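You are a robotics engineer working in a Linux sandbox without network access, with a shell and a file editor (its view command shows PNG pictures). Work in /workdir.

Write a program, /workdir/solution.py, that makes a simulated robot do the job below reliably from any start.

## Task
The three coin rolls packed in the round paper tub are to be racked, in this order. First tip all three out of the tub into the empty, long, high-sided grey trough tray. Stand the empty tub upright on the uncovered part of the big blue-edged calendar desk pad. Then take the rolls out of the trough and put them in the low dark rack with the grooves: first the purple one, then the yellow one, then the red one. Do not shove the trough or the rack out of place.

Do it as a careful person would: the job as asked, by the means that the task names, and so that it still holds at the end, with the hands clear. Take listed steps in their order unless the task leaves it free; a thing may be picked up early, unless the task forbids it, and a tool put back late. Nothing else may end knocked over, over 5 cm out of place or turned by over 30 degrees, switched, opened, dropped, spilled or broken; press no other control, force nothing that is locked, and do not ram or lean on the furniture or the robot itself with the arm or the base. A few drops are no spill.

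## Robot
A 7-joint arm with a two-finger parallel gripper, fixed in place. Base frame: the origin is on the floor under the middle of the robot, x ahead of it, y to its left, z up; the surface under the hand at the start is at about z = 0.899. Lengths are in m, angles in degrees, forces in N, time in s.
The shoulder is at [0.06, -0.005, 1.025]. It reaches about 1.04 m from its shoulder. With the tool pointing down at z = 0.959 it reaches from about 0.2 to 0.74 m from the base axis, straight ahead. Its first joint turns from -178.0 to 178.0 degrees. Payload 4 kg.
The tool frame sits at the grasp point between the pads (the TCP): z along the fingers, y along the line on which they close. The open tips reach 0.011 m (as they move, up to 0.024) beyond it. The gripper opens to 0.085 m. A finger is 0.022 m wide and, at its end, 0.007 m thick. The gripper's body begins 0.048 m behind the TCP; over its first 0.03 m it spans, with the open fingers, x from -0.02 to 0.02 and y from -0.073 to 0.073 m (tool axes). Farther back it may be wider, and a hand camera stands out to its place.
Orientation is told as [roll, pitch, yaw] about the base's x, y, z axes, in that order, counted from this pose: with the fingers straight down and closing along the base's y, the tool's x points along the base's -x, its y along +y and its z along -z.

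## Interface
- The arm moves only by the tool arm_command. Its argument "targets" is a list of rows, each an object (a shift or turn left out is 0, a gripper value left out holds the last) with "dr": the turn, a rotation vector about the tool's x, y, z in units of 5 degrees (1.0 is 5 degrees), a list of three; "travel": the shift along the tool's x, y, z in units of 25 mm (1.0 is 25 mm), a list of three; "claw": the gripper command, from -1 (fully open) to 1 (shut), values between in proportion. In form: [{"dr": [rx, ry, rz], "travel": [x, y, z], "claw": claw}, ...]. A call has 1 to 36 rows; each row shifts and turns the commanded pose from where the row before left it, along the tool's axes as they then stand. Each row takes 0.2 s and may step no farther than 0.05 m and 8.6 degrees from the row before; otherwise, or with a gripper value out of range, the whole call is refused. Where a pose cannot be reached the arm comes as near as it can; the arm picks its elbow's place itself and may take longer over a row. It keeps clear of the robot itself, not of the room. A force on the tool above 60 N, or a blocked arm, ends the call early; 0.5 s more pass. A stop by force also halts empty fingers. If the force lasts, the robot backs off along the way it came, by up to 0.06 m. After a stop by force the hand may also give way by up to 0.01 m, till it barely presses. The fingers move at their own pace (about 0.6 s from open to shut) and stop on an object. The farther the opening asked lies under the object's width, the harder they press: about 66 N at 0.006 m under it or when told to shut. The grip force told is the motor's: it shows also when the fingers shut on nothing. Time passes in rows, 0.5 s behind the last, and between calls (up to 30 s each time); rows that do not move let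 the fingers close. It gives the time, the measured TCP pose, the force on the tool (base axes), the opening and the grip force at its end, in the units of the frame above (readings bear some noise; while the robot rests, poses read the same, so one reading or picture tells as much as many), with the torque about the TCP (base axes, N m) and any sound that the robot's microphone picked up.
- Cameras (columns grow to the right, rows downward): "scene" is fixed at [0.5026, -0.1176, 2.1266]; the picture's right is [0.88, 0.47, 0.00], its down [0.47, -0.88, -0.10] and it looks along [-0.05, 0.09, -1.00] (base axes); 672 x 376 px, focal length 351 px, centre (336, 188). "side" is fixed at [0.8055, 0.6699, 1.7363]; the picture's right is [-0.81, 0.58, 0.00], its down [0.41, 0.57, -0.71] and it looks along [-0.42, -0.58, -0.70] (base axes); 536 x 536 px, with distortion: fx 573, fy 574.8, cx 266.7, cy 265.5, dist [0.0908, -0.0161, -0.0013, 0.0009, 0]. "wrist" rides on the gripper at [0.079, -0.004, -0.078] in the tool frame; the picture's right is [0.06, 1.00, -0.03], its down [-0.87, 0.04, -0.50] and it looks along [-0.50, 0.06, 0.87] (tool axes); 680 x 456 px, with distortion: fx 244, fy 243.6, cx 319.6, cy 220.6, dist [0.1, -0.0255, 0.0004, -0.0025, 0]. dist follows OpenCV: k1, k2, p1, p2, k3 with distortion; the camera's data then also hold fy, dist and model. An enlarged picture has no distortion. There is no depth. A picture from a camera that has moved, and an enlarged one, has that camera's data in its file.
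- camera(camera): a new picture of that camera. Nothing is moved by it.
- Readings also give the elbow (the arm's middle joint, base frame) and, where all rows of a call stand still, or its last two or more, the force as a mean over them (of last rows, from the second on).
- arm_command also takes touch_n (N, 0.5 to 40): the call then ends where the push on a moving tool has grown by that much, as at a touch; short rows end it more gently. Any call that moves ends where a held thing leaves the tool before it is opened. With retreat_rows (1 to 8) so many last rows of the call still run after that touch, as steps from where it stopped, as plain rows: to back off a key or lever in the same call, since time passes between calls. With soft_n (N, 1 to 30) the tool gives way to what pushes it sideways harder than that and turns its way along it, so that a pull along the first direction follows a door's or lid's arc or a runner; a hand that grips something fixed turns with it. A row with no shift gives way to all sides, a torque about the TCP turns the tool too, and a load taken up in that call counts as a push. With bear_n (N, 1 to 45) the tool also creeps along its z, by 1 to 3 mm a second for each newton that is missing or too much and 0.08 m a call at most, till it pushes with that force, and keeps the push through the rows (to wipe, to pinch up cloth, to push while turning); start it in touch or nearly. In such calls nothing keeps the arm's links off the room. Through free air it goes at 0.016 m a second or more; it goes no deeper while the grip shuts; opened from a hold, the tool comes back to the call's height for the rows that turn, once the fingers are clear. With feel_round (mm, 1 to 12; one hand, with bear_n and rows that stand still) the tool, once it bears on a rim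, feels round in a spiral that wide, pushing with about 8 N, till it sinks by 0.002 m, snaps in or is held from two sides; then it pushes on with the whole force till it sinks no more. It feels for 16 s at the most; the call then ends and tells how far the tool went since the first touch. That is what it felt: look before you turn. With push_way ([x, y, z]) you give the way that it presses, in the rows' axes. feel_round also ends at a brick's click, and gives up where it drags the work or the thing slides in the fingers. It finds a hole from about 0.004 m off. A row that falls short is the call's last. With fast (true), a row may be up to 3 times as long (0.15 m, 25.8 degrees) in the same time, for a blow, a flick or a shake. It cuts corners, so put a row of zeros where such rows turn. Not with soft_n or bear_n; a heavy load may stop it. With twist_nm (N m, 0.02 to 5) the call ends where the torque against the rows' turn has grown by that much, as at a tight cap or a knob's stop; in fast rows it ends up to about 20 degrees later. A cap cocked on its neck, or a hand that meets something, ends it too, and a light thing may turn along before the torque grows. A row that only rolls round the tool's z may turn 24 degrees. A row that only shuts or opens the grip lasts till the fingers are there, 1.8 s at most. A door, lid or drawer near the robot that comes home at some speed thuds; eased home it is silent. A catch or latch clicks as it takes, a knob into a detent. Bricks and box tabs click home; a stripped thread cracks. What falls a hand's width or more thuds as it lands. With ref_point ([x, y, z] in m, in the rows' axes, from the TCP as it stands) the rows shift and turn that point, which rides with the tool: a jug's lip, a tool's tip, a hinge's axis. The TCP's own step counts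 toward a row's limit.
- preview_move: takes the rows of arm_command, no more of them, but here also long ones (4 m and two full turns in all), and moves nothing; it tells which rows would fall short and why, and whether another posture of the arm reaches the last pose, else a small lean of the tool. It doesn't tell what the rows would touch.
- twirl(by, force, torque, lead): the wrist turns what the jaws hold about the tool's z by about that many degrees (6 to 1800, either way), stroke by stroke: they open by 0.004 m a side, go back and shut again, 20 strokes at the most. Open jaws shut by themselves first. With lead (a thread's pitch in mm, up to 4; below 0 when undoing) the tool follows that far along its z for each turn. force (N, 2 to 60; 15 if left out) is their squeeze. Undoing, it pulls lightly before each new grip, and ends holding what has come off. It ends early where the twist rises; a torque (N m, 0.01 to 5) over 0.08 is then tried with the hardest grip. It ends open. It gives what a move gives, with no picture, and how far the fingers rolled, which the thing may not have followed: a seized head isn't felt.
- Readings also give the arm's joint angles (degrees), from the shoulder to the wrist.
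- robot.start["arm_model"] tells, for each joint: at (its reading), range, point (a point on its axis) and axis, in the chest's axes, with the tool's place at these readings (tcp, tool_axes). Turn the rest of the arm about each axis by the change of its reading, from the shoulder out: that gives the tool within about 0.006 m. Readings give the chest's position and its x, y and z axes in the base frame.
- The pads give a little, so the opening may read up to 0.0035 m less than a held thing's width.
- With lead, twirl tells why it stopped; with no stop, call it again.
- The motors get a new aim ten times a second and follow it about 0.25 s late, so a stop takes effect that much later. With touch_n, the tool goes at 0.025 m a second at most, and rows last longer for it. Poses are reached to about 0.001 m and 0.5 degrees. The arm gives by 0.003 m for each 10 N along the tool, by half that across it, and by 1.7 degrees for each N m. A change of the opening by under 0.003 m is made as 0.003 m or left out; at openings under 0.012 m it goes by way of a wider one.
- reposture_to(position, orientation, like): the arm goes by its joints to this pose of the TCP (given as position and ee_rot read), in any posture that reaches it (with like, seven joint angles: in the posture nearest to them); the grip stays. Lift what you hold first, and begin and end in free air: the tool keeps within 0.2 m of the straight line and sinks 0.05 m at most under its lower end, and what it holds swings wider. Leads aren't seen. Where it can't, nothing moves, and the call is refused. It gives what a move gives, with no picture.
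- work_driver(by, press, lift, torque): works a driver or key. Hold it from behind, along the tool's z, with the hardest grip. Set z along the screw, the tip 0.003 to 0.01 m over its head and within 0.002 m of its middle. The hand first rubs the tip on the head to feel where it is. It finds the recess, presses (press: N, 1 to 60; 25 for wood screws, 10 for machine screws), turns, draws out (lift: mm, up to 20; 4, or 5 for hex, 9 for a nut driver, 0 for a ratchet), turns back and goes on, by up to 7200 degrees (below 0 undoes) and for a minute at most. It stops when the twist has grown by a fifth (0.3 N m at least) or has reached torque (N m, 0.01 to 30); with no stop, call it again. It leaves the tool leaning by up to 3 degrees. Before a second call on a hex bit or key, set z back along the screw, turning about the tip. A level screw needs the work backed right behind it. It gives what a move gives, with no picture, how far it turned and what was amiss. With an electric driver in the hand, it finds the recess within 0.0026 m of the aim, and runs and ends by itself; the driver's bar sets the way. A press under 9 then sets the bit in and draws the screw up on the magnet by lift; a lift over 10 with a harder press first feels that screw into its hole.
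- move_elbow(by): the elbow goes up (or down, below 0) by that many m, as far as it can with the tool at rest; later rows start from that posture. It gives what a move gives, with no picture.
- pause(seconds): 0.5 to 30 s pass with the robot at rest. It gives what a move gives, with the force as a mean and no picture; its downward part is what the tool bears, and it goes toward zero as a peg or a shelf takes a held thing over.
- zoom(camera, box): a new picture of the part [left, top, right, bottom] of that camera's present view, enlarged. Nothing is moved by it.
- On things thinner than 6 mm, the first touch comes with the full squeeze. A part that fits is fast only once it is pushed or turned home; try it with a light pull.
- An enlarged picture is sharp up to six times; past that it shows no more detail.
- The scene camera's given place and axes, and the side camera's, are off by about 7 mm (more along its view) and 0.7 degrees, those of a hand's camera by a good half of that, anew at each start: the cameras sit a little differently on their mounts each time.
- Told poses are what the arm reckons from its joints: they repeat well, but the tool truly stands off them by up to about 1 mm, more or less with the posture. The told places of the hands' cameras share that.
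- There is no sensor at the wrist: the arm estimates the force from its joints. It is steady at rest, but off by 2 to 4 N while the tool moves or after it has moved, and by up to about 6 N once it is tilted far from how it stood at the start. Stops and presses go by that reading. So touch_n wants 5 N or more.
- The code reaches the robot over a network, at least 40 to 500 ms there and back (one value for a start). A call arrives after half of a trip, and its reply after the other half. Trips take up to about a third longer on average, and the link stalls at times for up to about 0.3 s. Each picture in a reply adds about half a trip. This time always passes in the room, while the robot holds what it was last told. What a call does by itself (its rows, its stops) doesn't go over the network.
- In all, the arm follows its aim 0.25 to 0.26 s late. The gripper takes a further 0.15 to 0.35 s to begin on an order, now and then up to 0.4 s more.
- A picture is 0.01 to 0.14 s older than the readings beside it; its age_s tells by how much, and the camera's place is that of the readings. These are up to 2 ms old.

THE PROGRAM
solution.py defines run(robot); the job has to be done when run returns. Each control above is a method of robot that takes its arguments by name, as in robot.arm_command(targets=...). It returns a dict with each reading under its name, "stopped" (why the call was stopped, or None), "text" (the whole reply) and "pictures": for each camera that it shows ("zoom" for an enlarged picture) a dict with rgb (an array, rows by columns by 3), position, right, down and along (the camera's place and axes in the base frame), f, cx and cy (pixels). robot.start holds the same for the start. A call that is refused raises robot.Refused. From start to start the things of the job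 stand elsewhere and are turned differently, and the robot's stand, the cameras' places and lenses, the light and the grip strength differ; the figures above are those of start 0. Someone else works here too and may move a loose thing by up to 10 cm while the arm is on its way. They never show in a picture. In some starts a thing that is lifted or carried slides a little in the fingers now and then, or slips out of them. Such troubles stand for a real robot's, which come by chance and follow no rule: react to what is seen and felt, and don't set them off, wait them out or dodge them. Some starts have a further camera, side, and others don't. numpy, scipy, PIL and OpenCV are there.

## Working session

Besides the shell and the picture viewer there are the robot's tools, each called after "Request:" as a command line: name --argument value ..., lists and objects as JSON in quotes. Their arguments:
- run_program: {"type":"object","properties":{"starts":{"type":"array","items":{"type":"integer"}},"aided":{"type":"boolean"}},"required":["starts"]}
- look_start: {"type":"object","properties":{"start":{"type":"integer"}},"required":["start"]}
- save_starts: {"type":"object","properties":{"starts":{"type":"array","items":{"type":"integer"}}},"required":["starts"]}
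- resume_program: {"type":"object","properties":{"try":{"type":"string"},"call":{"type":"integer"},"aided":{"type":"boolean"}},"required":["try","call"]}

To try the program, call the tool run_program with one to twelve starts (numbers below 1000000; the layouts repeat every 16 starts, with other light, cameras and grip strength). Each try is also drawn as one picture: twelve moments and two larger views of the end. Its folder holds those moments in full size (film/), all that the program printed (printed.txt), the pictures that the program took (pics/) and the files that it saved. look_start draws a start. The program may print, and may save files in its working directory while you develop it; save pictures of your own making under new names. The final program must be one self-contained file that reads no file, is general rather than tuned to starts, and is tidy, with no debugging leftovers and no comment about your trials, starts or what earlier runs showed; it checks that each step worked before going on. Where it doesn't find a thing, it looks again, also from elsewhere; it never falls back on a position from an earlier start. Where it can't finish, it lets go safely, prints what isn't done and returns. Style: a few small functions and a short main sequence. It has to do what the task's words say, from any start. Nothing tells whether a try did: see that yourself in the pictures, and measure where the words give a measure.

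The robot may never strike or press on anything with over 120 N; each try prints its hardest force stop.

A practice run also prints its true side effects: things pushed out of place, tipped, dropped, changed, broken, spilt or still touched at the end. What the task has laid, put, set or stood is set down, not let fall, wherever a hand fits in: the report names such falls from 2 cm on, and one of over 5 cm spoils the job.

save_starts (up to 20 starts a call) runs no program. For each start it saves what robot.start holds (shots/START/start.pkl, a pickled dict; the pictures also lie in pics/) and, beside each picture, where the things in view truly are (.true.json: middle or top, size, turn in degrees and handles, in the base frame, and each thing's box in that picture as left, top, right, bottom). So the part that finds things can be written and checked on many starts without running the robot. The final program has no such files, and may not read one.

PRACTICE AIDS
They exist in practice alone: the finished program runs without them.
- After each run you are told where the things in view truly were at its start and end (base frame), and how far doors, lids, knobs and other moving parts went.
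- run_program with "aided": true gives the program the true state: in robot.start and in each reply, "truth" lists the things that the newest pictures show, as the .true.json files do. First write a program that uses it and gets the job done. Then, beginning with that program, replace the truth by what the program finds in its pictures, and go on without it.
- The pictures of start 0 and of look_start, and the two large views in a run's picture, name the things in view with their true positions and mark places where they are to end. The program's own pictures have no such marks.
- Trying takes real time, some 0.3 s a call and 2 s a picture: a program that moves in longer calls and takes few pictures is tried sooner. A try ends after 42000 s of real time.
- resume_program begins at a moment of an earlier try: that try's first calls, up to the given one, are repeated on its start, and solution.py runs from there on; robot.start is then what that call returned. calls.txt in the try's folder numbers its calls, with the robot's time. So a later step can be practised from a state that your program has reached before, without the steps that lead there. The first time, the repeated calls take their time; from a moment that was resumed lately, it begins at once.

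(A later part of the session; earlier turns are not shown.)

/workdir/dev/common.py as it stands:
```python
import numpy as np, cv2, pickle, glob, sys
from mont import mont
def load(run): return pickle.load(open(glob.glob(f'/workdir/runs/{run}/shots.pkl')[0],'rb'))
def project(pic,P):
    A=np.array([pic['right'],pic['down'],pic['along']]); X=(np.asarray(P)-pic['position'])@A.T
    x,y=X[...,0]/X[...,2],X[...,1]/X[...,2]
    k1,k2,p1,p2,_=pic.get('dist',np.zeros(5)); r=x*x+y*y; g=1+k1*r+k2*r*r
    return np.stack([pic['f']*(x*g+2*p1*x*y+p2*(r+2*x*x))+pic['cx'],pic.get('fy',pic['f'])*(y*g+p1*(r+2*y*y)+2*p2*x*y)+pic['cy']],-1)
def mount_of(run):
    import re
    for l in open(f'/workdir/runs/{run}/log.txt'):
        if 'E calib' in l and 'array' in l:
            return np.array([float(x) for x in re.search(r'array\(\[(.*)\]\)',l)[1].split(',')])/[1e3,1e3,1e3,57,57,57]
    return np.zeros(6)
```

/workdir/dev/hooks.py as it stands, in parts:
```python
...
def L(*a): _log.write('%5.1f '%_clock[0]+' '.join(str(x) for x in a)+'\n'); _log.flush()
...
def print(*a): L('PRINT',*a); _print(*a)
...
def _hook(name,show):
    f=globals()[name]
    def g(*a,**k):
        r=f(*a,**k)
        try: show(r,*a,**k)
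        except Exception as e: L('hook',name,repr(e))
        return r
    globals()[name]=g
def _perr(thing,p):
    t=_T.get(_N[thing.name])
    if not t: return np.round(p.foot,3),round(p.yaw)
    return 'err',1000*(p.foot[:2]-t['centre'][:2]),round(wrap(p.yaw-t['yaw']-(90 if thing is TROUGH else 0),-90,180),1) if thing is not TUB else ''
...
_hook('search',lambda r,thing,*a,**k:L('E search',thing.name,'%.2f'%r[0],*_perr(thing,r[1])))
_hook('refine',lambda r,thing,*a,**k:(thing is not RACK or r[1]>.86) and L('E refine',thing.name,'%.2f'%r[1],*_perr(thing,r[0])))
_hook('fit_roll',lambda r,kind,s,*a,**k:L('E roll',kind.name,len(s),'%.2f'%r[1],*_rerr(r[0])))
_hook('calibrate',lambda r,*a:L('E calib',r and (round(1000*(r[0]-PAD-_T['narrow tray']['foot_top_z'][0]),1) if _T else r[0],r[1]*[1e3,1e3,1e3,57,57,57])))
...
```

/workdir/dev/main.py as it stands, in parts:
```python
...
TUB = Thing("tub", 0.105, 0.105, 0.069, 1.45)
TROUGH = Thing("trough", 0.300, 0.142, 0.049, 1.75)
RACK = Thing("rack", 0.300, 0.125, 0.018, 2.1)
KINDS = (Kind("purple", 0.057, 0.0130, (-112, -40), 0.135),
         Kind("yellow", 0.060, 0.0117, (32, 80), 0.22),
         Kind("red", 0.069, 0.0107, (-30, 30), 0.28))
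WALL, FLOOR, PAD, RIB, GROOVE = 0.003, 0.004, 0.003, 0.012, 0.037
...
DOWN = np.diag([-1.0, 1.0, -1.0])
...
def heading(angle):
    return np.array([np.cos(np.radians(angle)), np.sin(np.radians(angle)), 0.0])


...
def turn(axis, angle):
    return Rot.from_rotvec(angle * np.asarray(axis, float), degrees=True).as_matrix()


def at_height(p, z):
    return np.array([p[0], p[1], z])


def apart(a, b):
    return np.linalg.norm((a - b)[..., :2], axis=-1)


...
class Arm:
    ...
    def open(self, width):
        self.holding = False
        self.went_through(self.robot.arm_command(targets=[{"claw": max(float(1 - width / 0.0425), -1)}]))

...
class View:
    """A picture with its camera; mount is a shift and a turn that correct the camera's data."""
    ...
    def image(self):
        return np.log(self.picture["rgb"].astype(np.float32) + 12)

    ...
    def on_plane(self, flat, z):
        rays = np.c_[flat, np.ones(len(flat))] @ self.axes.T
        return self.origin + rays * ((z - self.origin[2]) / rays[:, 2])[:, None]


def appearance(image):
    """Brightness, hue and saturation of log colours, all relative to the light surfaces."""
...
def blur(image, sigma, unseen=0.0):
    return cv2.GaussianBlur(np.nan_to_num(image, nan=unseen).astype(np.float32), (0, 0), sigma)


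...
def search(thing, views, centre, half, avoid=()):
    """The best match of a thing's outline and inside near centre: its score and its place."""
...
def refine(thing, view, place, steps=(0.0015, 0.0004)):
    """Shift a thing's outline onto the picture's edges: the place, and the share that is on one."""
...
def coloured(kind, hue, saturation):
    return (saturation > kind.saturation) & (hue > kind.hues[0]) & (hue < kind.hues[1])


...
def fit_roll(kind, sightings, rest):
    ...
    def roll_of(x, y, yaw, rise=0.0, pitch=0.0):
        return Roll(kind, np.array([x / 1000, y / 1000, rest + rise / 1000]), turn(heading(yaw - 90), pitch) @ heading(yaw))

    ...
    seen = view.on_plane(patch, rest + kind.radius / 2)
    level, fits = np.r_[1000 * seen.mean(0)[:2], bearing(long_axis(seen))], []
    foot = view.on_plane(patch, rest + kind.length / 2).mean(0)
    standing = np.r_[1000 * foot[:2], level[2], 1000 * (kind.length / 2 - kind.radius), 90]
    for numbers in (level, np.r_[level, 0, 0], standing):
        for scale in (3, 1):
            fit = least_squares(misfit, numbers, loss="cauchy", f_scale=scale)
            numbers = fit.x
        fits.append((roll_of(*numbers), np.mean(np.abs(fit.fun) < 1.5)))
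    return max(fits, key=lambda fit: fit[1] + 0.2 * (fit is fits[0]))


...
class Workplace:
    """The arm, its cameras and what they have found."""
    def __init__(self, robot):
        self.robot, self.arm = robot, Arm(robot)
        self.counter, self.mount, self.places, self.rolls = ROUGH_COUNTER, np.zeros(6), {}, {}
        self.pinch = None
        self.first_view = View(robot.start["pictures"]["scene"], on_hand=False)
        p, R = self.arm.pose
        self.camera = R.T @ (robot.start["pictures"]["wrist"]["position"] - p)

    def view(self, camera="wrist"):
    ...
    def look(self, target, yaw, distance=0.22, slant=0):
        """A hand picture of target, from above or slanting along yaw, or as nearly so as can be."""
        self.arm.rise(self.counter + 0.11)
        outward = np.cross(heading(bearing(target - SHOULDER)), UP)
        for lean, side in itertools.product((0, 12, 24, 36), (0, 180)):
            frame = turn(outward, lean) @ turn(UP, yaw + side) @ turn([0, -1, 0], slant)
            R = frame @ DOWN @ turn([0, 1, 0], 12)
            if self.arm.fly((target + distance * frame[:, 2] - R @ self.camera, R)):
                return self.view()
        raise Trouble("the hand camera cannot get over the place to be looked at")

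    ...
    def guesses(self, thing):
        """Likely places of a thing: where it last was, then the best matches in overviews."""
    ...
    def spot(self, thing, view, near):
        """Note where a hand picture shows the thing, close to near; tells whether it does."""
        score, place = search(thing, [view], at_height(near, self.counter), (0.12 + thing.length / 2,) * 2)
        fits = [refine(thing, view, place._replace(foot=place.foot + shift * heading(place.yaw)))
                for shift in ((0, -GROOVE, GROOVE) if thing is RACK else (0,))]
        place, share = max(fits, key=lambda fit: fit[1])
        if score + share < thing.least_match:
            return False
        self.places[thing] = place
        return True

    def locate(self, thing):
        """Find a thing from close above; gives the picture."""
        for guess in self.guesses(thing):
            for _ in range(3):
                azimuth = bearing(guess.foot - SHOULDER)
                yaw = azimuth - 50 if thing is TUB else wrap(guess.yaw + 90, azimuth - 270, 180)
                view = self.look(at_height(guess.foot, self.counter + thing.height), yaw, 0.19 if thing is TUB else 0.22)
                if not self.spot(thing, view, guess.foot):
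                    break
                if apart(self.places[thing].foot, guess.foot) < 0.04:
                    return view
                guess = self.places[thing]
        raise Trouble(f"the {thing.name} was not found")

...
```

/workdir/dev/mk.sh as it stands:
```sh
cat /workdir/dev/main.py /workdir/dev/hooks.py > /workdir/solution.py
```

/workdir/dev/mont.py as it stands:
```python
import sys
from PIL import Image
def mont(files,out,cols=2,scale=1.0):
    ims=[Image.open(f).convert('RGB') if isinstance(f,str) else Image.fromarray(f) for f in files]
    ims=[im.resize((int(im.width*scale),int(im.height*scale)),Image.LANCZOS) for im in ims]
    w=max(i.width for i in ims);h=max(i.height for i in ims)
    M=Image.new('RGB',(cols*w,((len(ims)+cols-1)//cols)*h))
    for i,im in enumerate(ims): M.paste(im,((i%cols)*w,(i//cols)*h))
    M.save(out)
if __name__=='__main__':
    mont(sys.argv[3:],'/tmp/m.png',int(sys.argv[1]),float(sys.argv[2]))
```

```bash
cd /workdir/dev; grep -E "picture|E search|E refine|calib" ../runs/035_start61/log.txt | cut -c1-110; python - <<'E'
from common import *
S=load('035_start61')
mont([S[i]['pic']['rgb'] for i in (6,7,8,9,10,13)],'/tmp/m.png',2,1)
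E
```

```text
  0.0   #1 picture 0 scene
 11.8   #3 picture 1 wrist
 19.8   #6 picture 2 wrist
 23.7   #8 picture 3 wrist
 23.7 E calib (np.float64(-0.0), array([-3.1,  0.7,  6.4, -0.1,  0. ,  0.2]))
 23.7   #9 picture 4 scene
 23.7 E search rack 1.86 err [ 2. -9.] 0.0
 23.7 E search rack 1.87 err [ 2. -9.] 0.0
 23.7 E search trough 1.62 err [7. 4.] 1.0
 23.7 E search trough 1.51 err [  4. -11.] 1.0
 35.0   #11 picture 5 wrist
 35.0 E search trough 1.48 err [-2. -2.] 1.0
 35.0 E refine trough 0.95 err [-0.1  0.6] -0.6
 35.0   #12 picture 6 scene
 35.0 E search tub 1.69 err [  8. -11.] 
 35.0 E search tub 1.65 err [ 11. -11.] 
 43.3   #14 picture 7 wrist
 43.3 E search tub 0.85 err [ 12.5 -15.5] 
 43.3 E refine tub 0.51 err [ -0.8 -25. ] 
 43.3 E search tub 1.25 err [ 164. -197.] 
 43.3 E search tub 1.26 err [ 164. -197.] 
 46.5   #16 picture 8 wrist
 46.5 E search tub 0.73 err [ 174.5 -219.5] 
 46.5 E refine tub 0.42 err [ 185.4 -215.7] 
 54.5   #18 picture 9 wrist
 57.5   #20 picture 10 wrist
 60.5   #22 picture 11 wrist
 63.2   #24 picture 12 wrist
 63.2 E search tub 1.01 err [ 2. -2.] 
 63.2 E search tub 1.65 err [ 11. -11.] 
 71.5   #26 picture 13 wrist
 71.5 E search tub 0.82 err [ 15.5 -12.5] 
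 71.5 E refine tub 0.45 err [  2.2 -25.4] 
 71.5 E search tub 0.72 err [  11. -554.] 
 71.5 E search tub 1.26 err [ 164. -197.] 
 74.7   #28 picture 14 wrist
 74.7 E search tub 0.72 err [ 162.5 -216.5] 
 74.7 E refine tub 0.40 err [ 162.9 -217.3] 
 74.7   #29 picture 15 scene
 74.7 E search tub 1.67 err [ 8. -8.] 
 74.7 E search tub 1.65 err [ 11. -11.] 
 78.3   #31 picture 16 wrist
 78.3 E search tub 0.85 err [ 12.5 -12.5] 
 78.3 E refine tub 0.52 err [ -0.4 -22.6] 
 78.3 E search tub 1.10 err [-103.  424.] 
 78.3 E search tub 1.26 err [ 164. -197.] 
 81.5   #33 picture 17 wrist
 81.5 E search tub 0.72 err [ 162.5 -216.5] 
 81.5 E refine tub 0.38 err [ 162.9 -217.3] 
```

View /tmp/m.png

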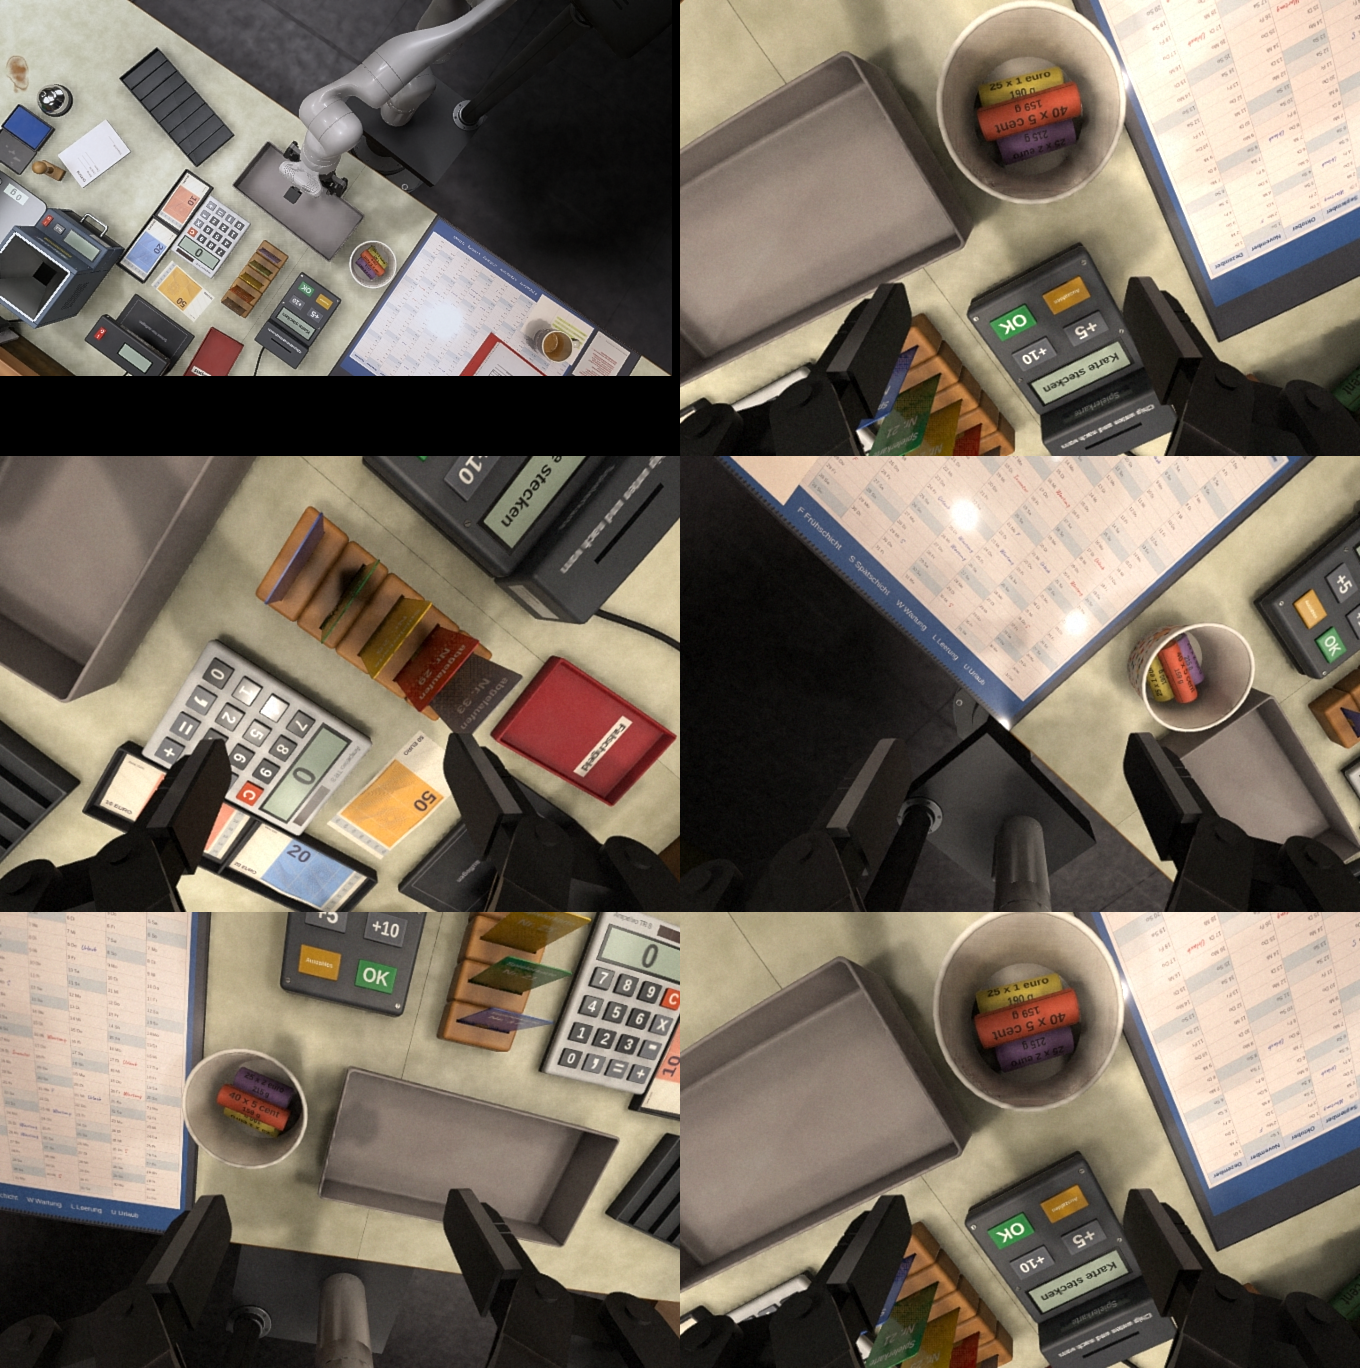

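```bash
cd /workdir/dev; cat t16.py t18.py; python - <<'E'
from common import *
import os
from main import *
A=[]
for f in glob.glob('/workdir/shots/*/start.pkl'):
    s=pickle.load(open(f,'rb')); p=s['pictures']['wrist']
    R=Rot.from_euler('xyz',s['ee_rot'],degrees=True).as_matrix()@DOWN
    al=R.T@p['along']
    A.append([p['f'],p['cx'],p['cy'],np.degrees(np.arctan(p['cy']/p['f'])),np.degrees(np.arctan2(-al[0],al[2])),np.degrees(np.arcsin(al[1])),*p['rgb'].shape[:2]])
A=np.array(A); print(A.min(0).round(1),A.max(0).round(1))
p=load('035_start61')[7]['pic']; print({k:v for k,v in p.items() if k!='rgb'})
E
```

```text
import re,os
from common import *
from main import *
from multiprocessing import Pool
N={'trough':'narrow tray','rack':'coin roll tray'}
def job(run):
    try: S=load(run)
    except Exception: return []
    m=mount_of(run); out=[]; last=None
    for l in open(f'/workdir/runs/{run}/log.txt'):
        a=re.search(r'picture (\d+) wrist',l)
        if a: last=int(a[1])
        a=re.search(r'E refine (trough|rack)',l)
        if not a: continue
        thing={'trough':TROUGH,'rack':RACK}[a[1]]; s=S[last]; t=s['truth'][N[a[1]]]
        v=View(s['pic'],m); foot=at_height(t['centre'],t['foot_top_z'][0])
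        near=v.on_plane(np.array([[0,-0.3]]),foot[2])[0]
        score,place=search(thing,[v],near,(0.27,0.27))
        c=[refine(thing,v,Place(place.foot+d*heading(place.yaw),place.yaw)) for d in (0,-GROOVE,GROOVE)]
        p,share=max(c,key=lambda x:x[1])
        out.append((run,last,a[1],score,share,[round(x[1],2) for x in c],1000*apart(p.foot,foot)))
    return out
runs=[r for r in sorted(os.listdir('/workdir/runs')) if r[:3] in sys.argv[1:]]
R=sum(Pool(8).map(job,runs),[])
for name in N:
    good=[r for r in R if r[2]==name and r[6]<5]
    print(name,len(good),'score',np.percentile([r[3] for r in good],[0,5,50]).round(2),'share',np.percentile([r[4] for r in good],[0,5,50]).round(2),'margin',min(sorted(r[5])[2]-sorted(r[5])[1] for r in good))
for r in R:
    if r[6]>=5 or r[4]<0.7 or r[5][0]<r[4]-.01: print(r)
import re,os
from common import *
from main import *
from multiprocessing import Pool
cv2.setNumThreads(1)
N={TROUGH:'narrow tray',RACK:'coin roll tray',TUB:'paper tub'}
def job(run):
    try: S=load(run)
    except Exception: return []
    m=mount_of(run); out=[]
    idx=[i for i,s in enumerate(S) if s['cam']=='wrist']
    idx=idx[:9:1] if '43' not in run else idx[:30]
    for i in idx:
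        s=S[i]; v=View(s['pic'],m)
        for thing in N:
            t=s['truth'][N[thing]]; foot=at_height(t['centre'],s['truth']['narrow tray']['foot_top_z'][0])
            near=v.on_plane(np.array([[0,-0.3]]),foot[2])[0]
            try: score,place=search(thing,[v],near,(0.12+thing.length/2,)*2)
            except Exception as e: print(run,i,e); continue
            c=[refine(thing,v,Place(place.foot+d*heading(place.yaw),place.yaw)) for d in ((0,-GROOVE,GROOVE) if thing is RACK else (0,))]
            p,share=max(c,key=lambda x:x[1])
            out.append((run,i,thing.name,round(float(score),2),round(float(share),2),round(1000*apart(p.foot,foot)),round(1000*apart(near,foot))))
    return out
runs=[r for r in sorted(os.listdir('/workdir/runs')) if r[:3] in sys.argv[1:]]
R=sum(Pool(2).map(job,runs),[]); pickle.dump(R,open('/tmp/R.pkl','wb'))
for thing in N:
    good=sorted([r for r in R if r[2]==thing.name and r[5]<8 and r[6]<60],key=lambda r:r[3]+r[4]); bad=sorted([r for r in R if r[2]==thing.name and r[5]>60],key=lambda r:-r[3]-r[4])
    print(thing.name,len(good),len(bad)); print(' good',good[:5]); print(' bad',bad[:6]); print(' off',[r for r in R if r[2]==thing.name and 8<=r[5]<=60 and r[6]<60][:6])
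[228.5 319.6 214.3  35.7  20.6  -3.9 456.  680. ] [308.4 360.4 238.3  45.2  30.3   3.9 456.  680. ]
{'position': array([0.4556, 0.1817, 1.1549]), 'right': array([0.4287, 0.9021, 0.0491]), 'down': array([ 0.8579, -0.4236,  0.2909]), 'along': array([ 0.2832, -0.0826, -0.9555]), 'f': 291.3, 'cx': 352.5, 'cy': 228.4, 'fy': 291.7, 'dist': array([ 0.0287, -0.0203,  0.0008,  0.0008,  0.    ]), 'model': 'radial', 'age_s': 0.051}
```

```bash
cd /workdir/dev; python - <<'E'
s=open('main.py').read()
def rep(a,b):
    global s
    assert s.count(a)==1,a
    s=s.replace(a,b)
rep('''        p, R = self.arm.pose
        self.camera = R.T @ (robot.start["pictures"]["wrist"]["position"] - p)
''','''        (p, R), wrist = self.arm.pose, robot.start["pictures"]["wrist"]
        self.camera = R.T @ (wrist["position"] - p)
        self.squint = np.degrees(np.arcsin(-R[:, 0] @ wrist["along"])) - 12
''')
rep('turn([0, 1, 0], 12)','turn([0, 1, 0], self.squint)')
rep('''        fits = [refine(thing, view, place._replace(foot=place.foot + shift * heading(place.yaw)))
                for shift in ((0, -GROOVE, GROOVE) if thing is RACK else (0,))]
''','''        rivals = {TUB: [0.018 * heading(a) for a in range(0, 360, 60)], TROUGH: [],
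                  RACK: [GROOVE * heading(place.yaw + a) for a in (0, 180)]}[thing]
        fits = [refine(thing, view, place._replace(foot=place.foot + shift)) for shift in [0] + rivals]
''')
rep('''        for guess in self.guesses(thing):
            for _ in range(3):''','''        for attempt, guess in enumerate(self.guesses(thing)):
            distance = (0.19 if thing is TUB else 0.22) + 0.01 * attempt
            for _ in range(3):''')
rep('''self.counter + thing.height), yaw, 0.19 if thing is TUB else 0.22)''','''self.counter + thing.height), yaw, distance)''')
open('main.py','w').write(s)
E
cat > t23.py <<'E'
import re,os
from common import *
from main import *
from multiprocessing import Pool
cv2.setNumThreads(1)
N={TROUGH:'narrow tray',RACK:'coin roll tray',TUB:'paper tub'}
def job(run):
    try: S=load(run)
    except Exception: return []
    m=mount_of(run); out=[]; last=None; todo=[]
    lines=open(f'/workdir/runs/{run}/log.txt').readlines()
    for k,l in enumerate(lines[:-2]):
        a=re.search(r'picture (\d+) wrist',l); b=re.search(r'E search (\w+)',lines[k+1])
        if a and b and 'search' not in lines[k+2]: todo.append((int(a[1]),b[1]))
    for i,name in todo:
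        s=S[i]; v=View(s['pic'],m)
        for thing in N:
            if thing.name!=name and (thing is not TUB or i>16): continue
            t=s['truth'][N[thing]]; foot=at_height(t['centre'],s['truth']['narrow tray']['foot_top_z'][0])
            near=v.on_plane(np.array([[0,-0.25]]),foot[2])[0]
            score,place=search(thing,[v],near,(0.12+thing.length/2,)*2)
            rivals = {TUB: [0.018 * heading(a) for a in range(0, 360, 60)], TROUGH: [], RACK: [GROOVE * heading(place.yaw + a) for a in (0, 180)]}[thing]
            c = [refine(thing, v, place._replace(foot=place.foot + shift)) for shift in [0] + rivals]
            p,share=max(c,key=lambda x:x[1])
            out.append((run,i,thing.name,round(float(score),2),round(float(share),2),round(1000*apart(p.foot,foot)),round(1000*apart(near,foot)),round(1000*apart(place.foot,foot))))
    return out
runs=[r for r in sorted(os.listdir('/workdir/runs')) if r[:3] in sys.argv[1:]]
R=sum(Pool(os.cpu_count()).map(job,runs),[]); pickle.dump(R,open('/tmp/R.pkl','wb'))
for thing in N:
    good=sorted([r for r in R if r[2]==thing.name and r[5]<8 and r[6]<60],key=lambda r:r[3]+r[4]); bad=sorted([r for r in R if r[2]==thing.name and r[5]>60],key=lambda r:-r[3]-r[4])
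    print(thing.name,len(good),len(bad)); print(' good',good[:4]); print(' bad',bad[:3]); print(' off',[r for r in R if r[2]==thing.name and (4 if thing is not TROUGH else 7)<=r[5]<=60 and r[6]<60][:6]); print(' coarse off',sorted(r[7] for r in good)[-6:])
E
time python t23.py 022 030 032 035
```

```text
trough 170 1
 good [('035_start63', 5, 'trough', 1.16, 0.55, 5, 36, 2), ('030_start58', 16, 'trough', 1.09, 0.89, 1, 22, 9), ('030_start58', 22, 'trough', 1.13, 0.89, 2, 23, 9), ('030_start62', 15, 'trough', 1.17, 0.87, 2, 21, 5)]
 bad [('035_start63', 6, 'trough', 1.0, 0.5, 625, 595, 626)]
 off [('030_start58', 19, 'trough', 1.12, 0.86, 15, 22, 15)]
 coarse off [8, 8, 9, 9, 10, 11]
rack 152 3
 good [('035_start63', 20, 'rack', 1.21, 1.0, 2, 22, 12), ('022_start38', 12, 'rack', 1.31, 1.0, 1, 30, 3), ('032_start59', 28, 'rack', 1.32, 1.0, 1, 8, 2), ('022_start38', 15, 'rack', 1.35, 1.0, 1, 16, 2)]
 bad [('022_start43', 22, 'rack', 1.15, 0.66, 604, 595, 609), ('022_start43', 23, 'rack', 1.17, 0.63, 607, 605, 611), ('022_start43', 26, 'rack', 0.77, 0.51, 661, 609, 660)]
 off []
 coarse off [4, 4, 5, 5, 12, 43]
tub 80 136
 good [('035_start61', 13, 'tub', 0.82, 0.77, 1, 32, 20), ('022_start40', 8, 'tub', 0.85, 0.77, 1, 36, 2), ('035_start61', 7, 'tub', 0.85, 0.83, 0, 29, 17), ('030_start49', 8, 'tub', 1.0, 0.77, 2, 30, 4)]
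 bad [('022_start39', 15, 'tub', 0.83, 0.55, 890, 978, 890), ('022_start47', 15, 'tub', 0.8, 0.55, 761, 819, 760), ('022_start35', 15, 'tub', 0.79, 0.55, 968, 911, 972)]
 off []
 coarse off [5, 7, 11, 17, 18, 20]
real	2m21.994s
user	4m19.916s
sys	0m7.856s
```

```bash
cd /workdir/dev; grep -E "picture|E (search|refine) trough" ../runs/035_start63/log.txt | cut -c1-90 | grep -B1 trough | grep -v "^--"; python - <<'E'
from common import *
S=load('035_start63'); T=load('030_start58')
mont([S[5]['pic']['rgb'],S[11]['pic']['rgb'],T[19]['pic']['rgb'],load('030_start62')[15]['pic']['rgb']],'/tmp/m.png',2,1)
E
```

```text
 21.6   #9 picture 4 scene
 21.6 E search trough 1.56 err [-25.  -4.] -1.0
 21.6 E search trough 1.55 err [-25.  -4.] -1.0
 32.2   #11 picture 5 wrist
 32.2 E search trough 1.18 err [ 2. -1.] -1.0
 32.2 E refine trough 0.56 err [5.  1.6] 0.2
 32.2 E search trough 1.20 err [-22. -70.] 3.0
 32.2 E search trough 1.23 err [158. 569.] 79.0
 40.0   #17 picture 6 wrist
 40.0 E search trough 1.01 err [185. 599.] 79.0
 40.0 E refine trough 0.51 err [177.5 599.4] 79.1
 52.8   #25 picture 10 wrist
 52.8 E search trough 1.59 err [-1.  2.] -1.0
 52.8 E search trough 1.55 err [-25.  -4.] -1.0
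 60.7   #27 picture 11 wrist
 60.7 E search trough 1.38 err [-10.  -1.] 3.0
 60.7 E refine trough 0.82 err [-1.4  1.2] 0.2
 85.2   #40 picture 15 wrist
 85.2 E refine trough 0.42 err [-8.9  0.8] 2.3
 85.2 E refine trough 0.43 err [-4.9  2.6] -0.1
128.7   #59 picture 21 wrist
128.7 E search trough 1.42 err [-8.4  1.2] 3.0
128.7 E refine trough 0.81 err [-2.4  1.2] 0.2
168.7   #80 picture 25 wrist
168.7 E search trough 1.43 err [-8.4  1.2] 3.0
168.7 E refine trough 0.80 err [-2.4  0.8] 0.2
195.6   #95 picture 27 wrist
195.6 E search trough 1.40 err [-8.4  0.8] 3.0
195.6 E refine trough 0.88 err [-2.4  1.2] 0.2
235.0   #116 picture 31 wrist
235.0 E search trough 1.40 err [-8.4  1.2] 3.0
235.0 E refine trough 0.82 err [-2.4  1.2] 0.2
```

View /tmp/m.png

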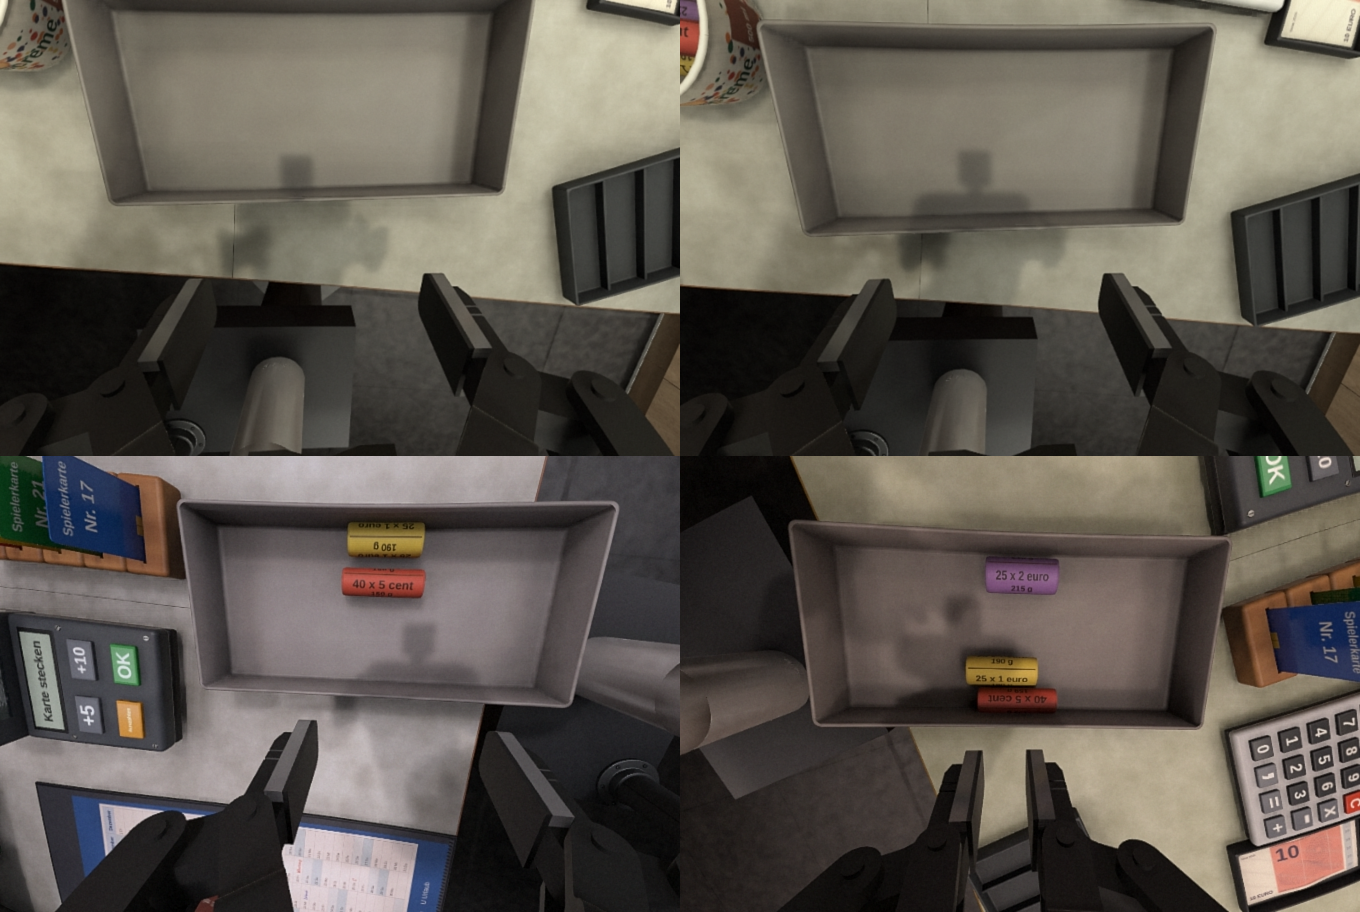

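```bash
cd /workdir/dev; python - <<'E'
s=open('main.py').read()
a='''        rivals = {TUB: [0.018 * heading(a) for a in range(0, 360, 60)], TROUGH: [],
                  RACK: [GROOVE * heading(place.yaw + a) for a in (0, 180)]}[thing]
        fits = [refine(thing, view, place._replace(foot=place.foot + shift)) for shift in [0] + rivals]
'''
b='''        doubt, spacing = {TUB: (0.018, 60), TROUGH: (0.012, 180), RACK: (GROOVE, 180)}[thing]
        shifts = [0] + [doubt * heading(place.yaw + angle) for angle in range(0, 360, spacing)]
        fits = [refine(thing, view, place._replace(foot=place.foot + shift)) for shift in shifts]
'''
assert a in s
open('main.py','w').write(s.replace(a,b))
E
grep -B4 -m1 "E roll purple" ../runs/035_start69/log.txt | grep picture; grep -B4 "^174.3 E roll purple" ../runs/035_start70/log.txt | grep picture; grep -h -E "E roll purple 1" ../runs/03[025]*/log.txt | sed 's/.*err \[//; s/\].*//' | awk '{print int($3)}' | sort -n | uniq -c | tr '\n' ';'; grep -B5 -E "E roll .* (7.0|-7.0)\]" ../runs/035_start66/log.txt | grep -E "picture|7.0\]"
```

```text
102.0   #43 picture 15 wrist
174.3   #76 picture 20 wrist
      1 -11;      4 -2;     17 -1;     55 0;      8 1;      1 6;      1 7;      1 8;      4 9;      5 10;
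```

```bash
cd /workdir/dev; grep -E "E roll purple 1.* (6|7|8|9|10)\.[0-9]\]" ../runs/03[025]*/log.txt | cut -c9-100; python - <<'E'
from common import *
from main import *
ims=[]
for run,i in (('035_start69',15),('035_start70',20)):
    s=load(run)[i]; v=View(s['pic'],mount_of(run)); kind=KINDS[0]
    _,hue,sat=appearance(blur(v.image(),.8)); m=coloured(kind,hue,sat)
    u=project(s['pic'],np.array(s['truth']['two euro coin roll']['centre'])).astype(int)
    sl=np.s_[max(u[1]-50,0):u[1]+50,u[0]-50:u[0]+50]
    ims+= [s['pic']['rgb'][sl],(m[sl][...,None]*np.ones(3)*255).astype(np.uint8),(np.clip(sat[sl]*500,0,255)[...,None]*np.ones(3)).astype(np.uint8)]
    print(np.percentile(sat[sl][m[sl]],[10,50,90]),np.percentile(hue[sl][m[sl]],[10,50,90]))
mont(ims,'/tmp/m.png',3,3.5)
E
```

```text
032_start52/log.txt:133.5 E roll purple 1 0.97 err [ 0.7 -3.1 10.8] -0.1 pitch -1
032_start52/log.txt:166.4 E roll purple 1 0.97 err [ 0.8 -3.   9.9] -0.3 pitch 0
032_start52/log.txt:184.2 E roll purple 1 0.97 err [ 1.  -3.4 10.7] -1.1 pitch -1
032_start52/log.txt:222.0 E roll purple 1 0.97 err [ 0.7 -3.2 10.4] -0.3 pitch 0
032_start59/log.txt:140.7 E roll purple 1 0.92 err [ 0.6 -0.1  8.5] -0.3 pitch 1
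032_start59/log.txt:175.3 E roll purple 1 0.92 err [ 0.9 -0.2  9.2] -0.5 pitch -1
032_start59/log.txt:192.3 E roll purple 1 0.95 err [ 1.  -0.6  9.4] -0.9 pitch 1
035_start66/log.txt:249.5 E roll purple 1 0.97 err [-1.2 -1.5  6.6] -0.1 pitch 0
035_start70/log.txt:174.3 E roll purple 1 0.95 err [-0.2 -1.  10.9] -0.4 pitch 0
035_start70/log.txt:239.5 E roll purple 1 0.97 err [ 0.3 -0.5 10.3] -1.0 pitch 1
035_start70/log.txt:282.1 E roll purple 1 0.97 err [ 0.  -0.3  9.8] -0.3 pitch 1
[0.18031581 0.21751109 0.23501063] [-88.77201233 -84.43854523 -71.15234222]
[0.19984982 0.3271966  0.35859994] [-91.17991028 -82.21149445 -78.8052887 ]
```

View /tmp/m.png

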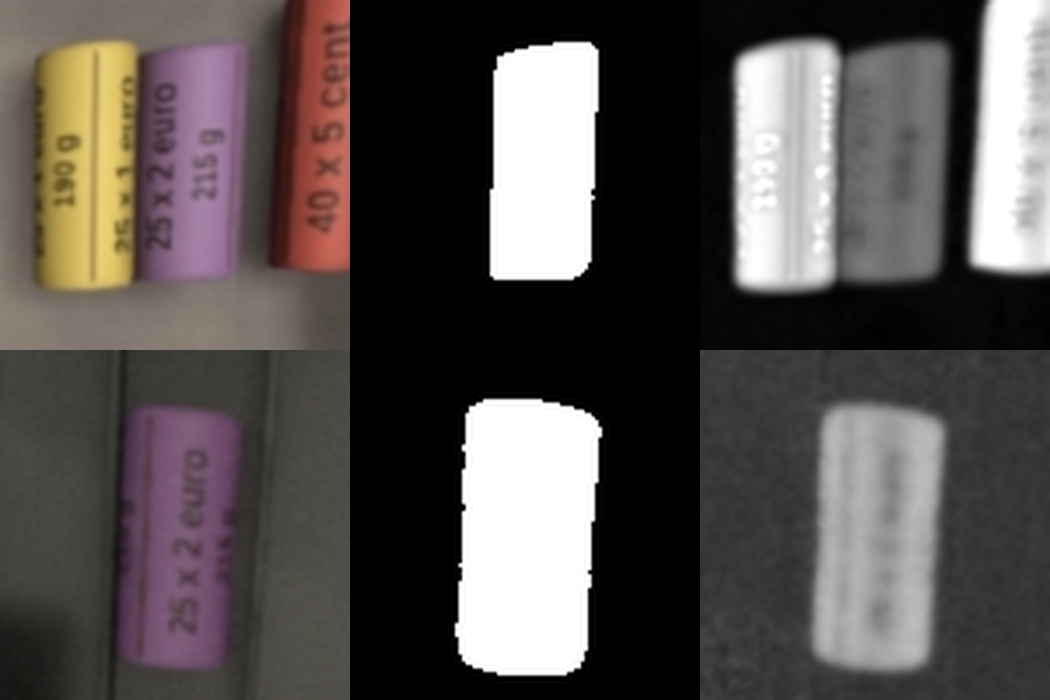

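```bash
cd /workdir/dev; python - <<'E'
s=open('main.py').read()
a='''        fits.append((roll_of(*numbers), np.mean(np.abs(fit.fun) < 1.5)))
'''
b='''        if roll_of(*numbers).centre[2] > rest - 0.003:
            fits.append((roll_of(*numbers), np.mean(np.abs(fit.fun) < 1.5)))
'''
assert a in s
open('main.py','w').write(s.replace(a,b))
h=open('hooks.py').read()
a=h[h.index("_hook('refine'"):h.index("_hook('fit_roll'")]
h=h.replace(a,'''_shares=[]
_hook('refine',lambda r,*a,**k:_shares.append(r[1]))
_spot=Workplace.spot
def _sp(self,thing,*a):
    _shares.clear(); r=_spot(self,thing,*a)
    L('E refine',thing.name,'%.2f'%max(_shares),*_perr(thing,self.places[thing])) if r else L('NUDGED? not spotted',thing.name,max(_shares))
    return r
Workplace.spot=_sp
''')
open('hooks.py','w').write(h)
E
sh mk.sh
```

```text
(no output)
```

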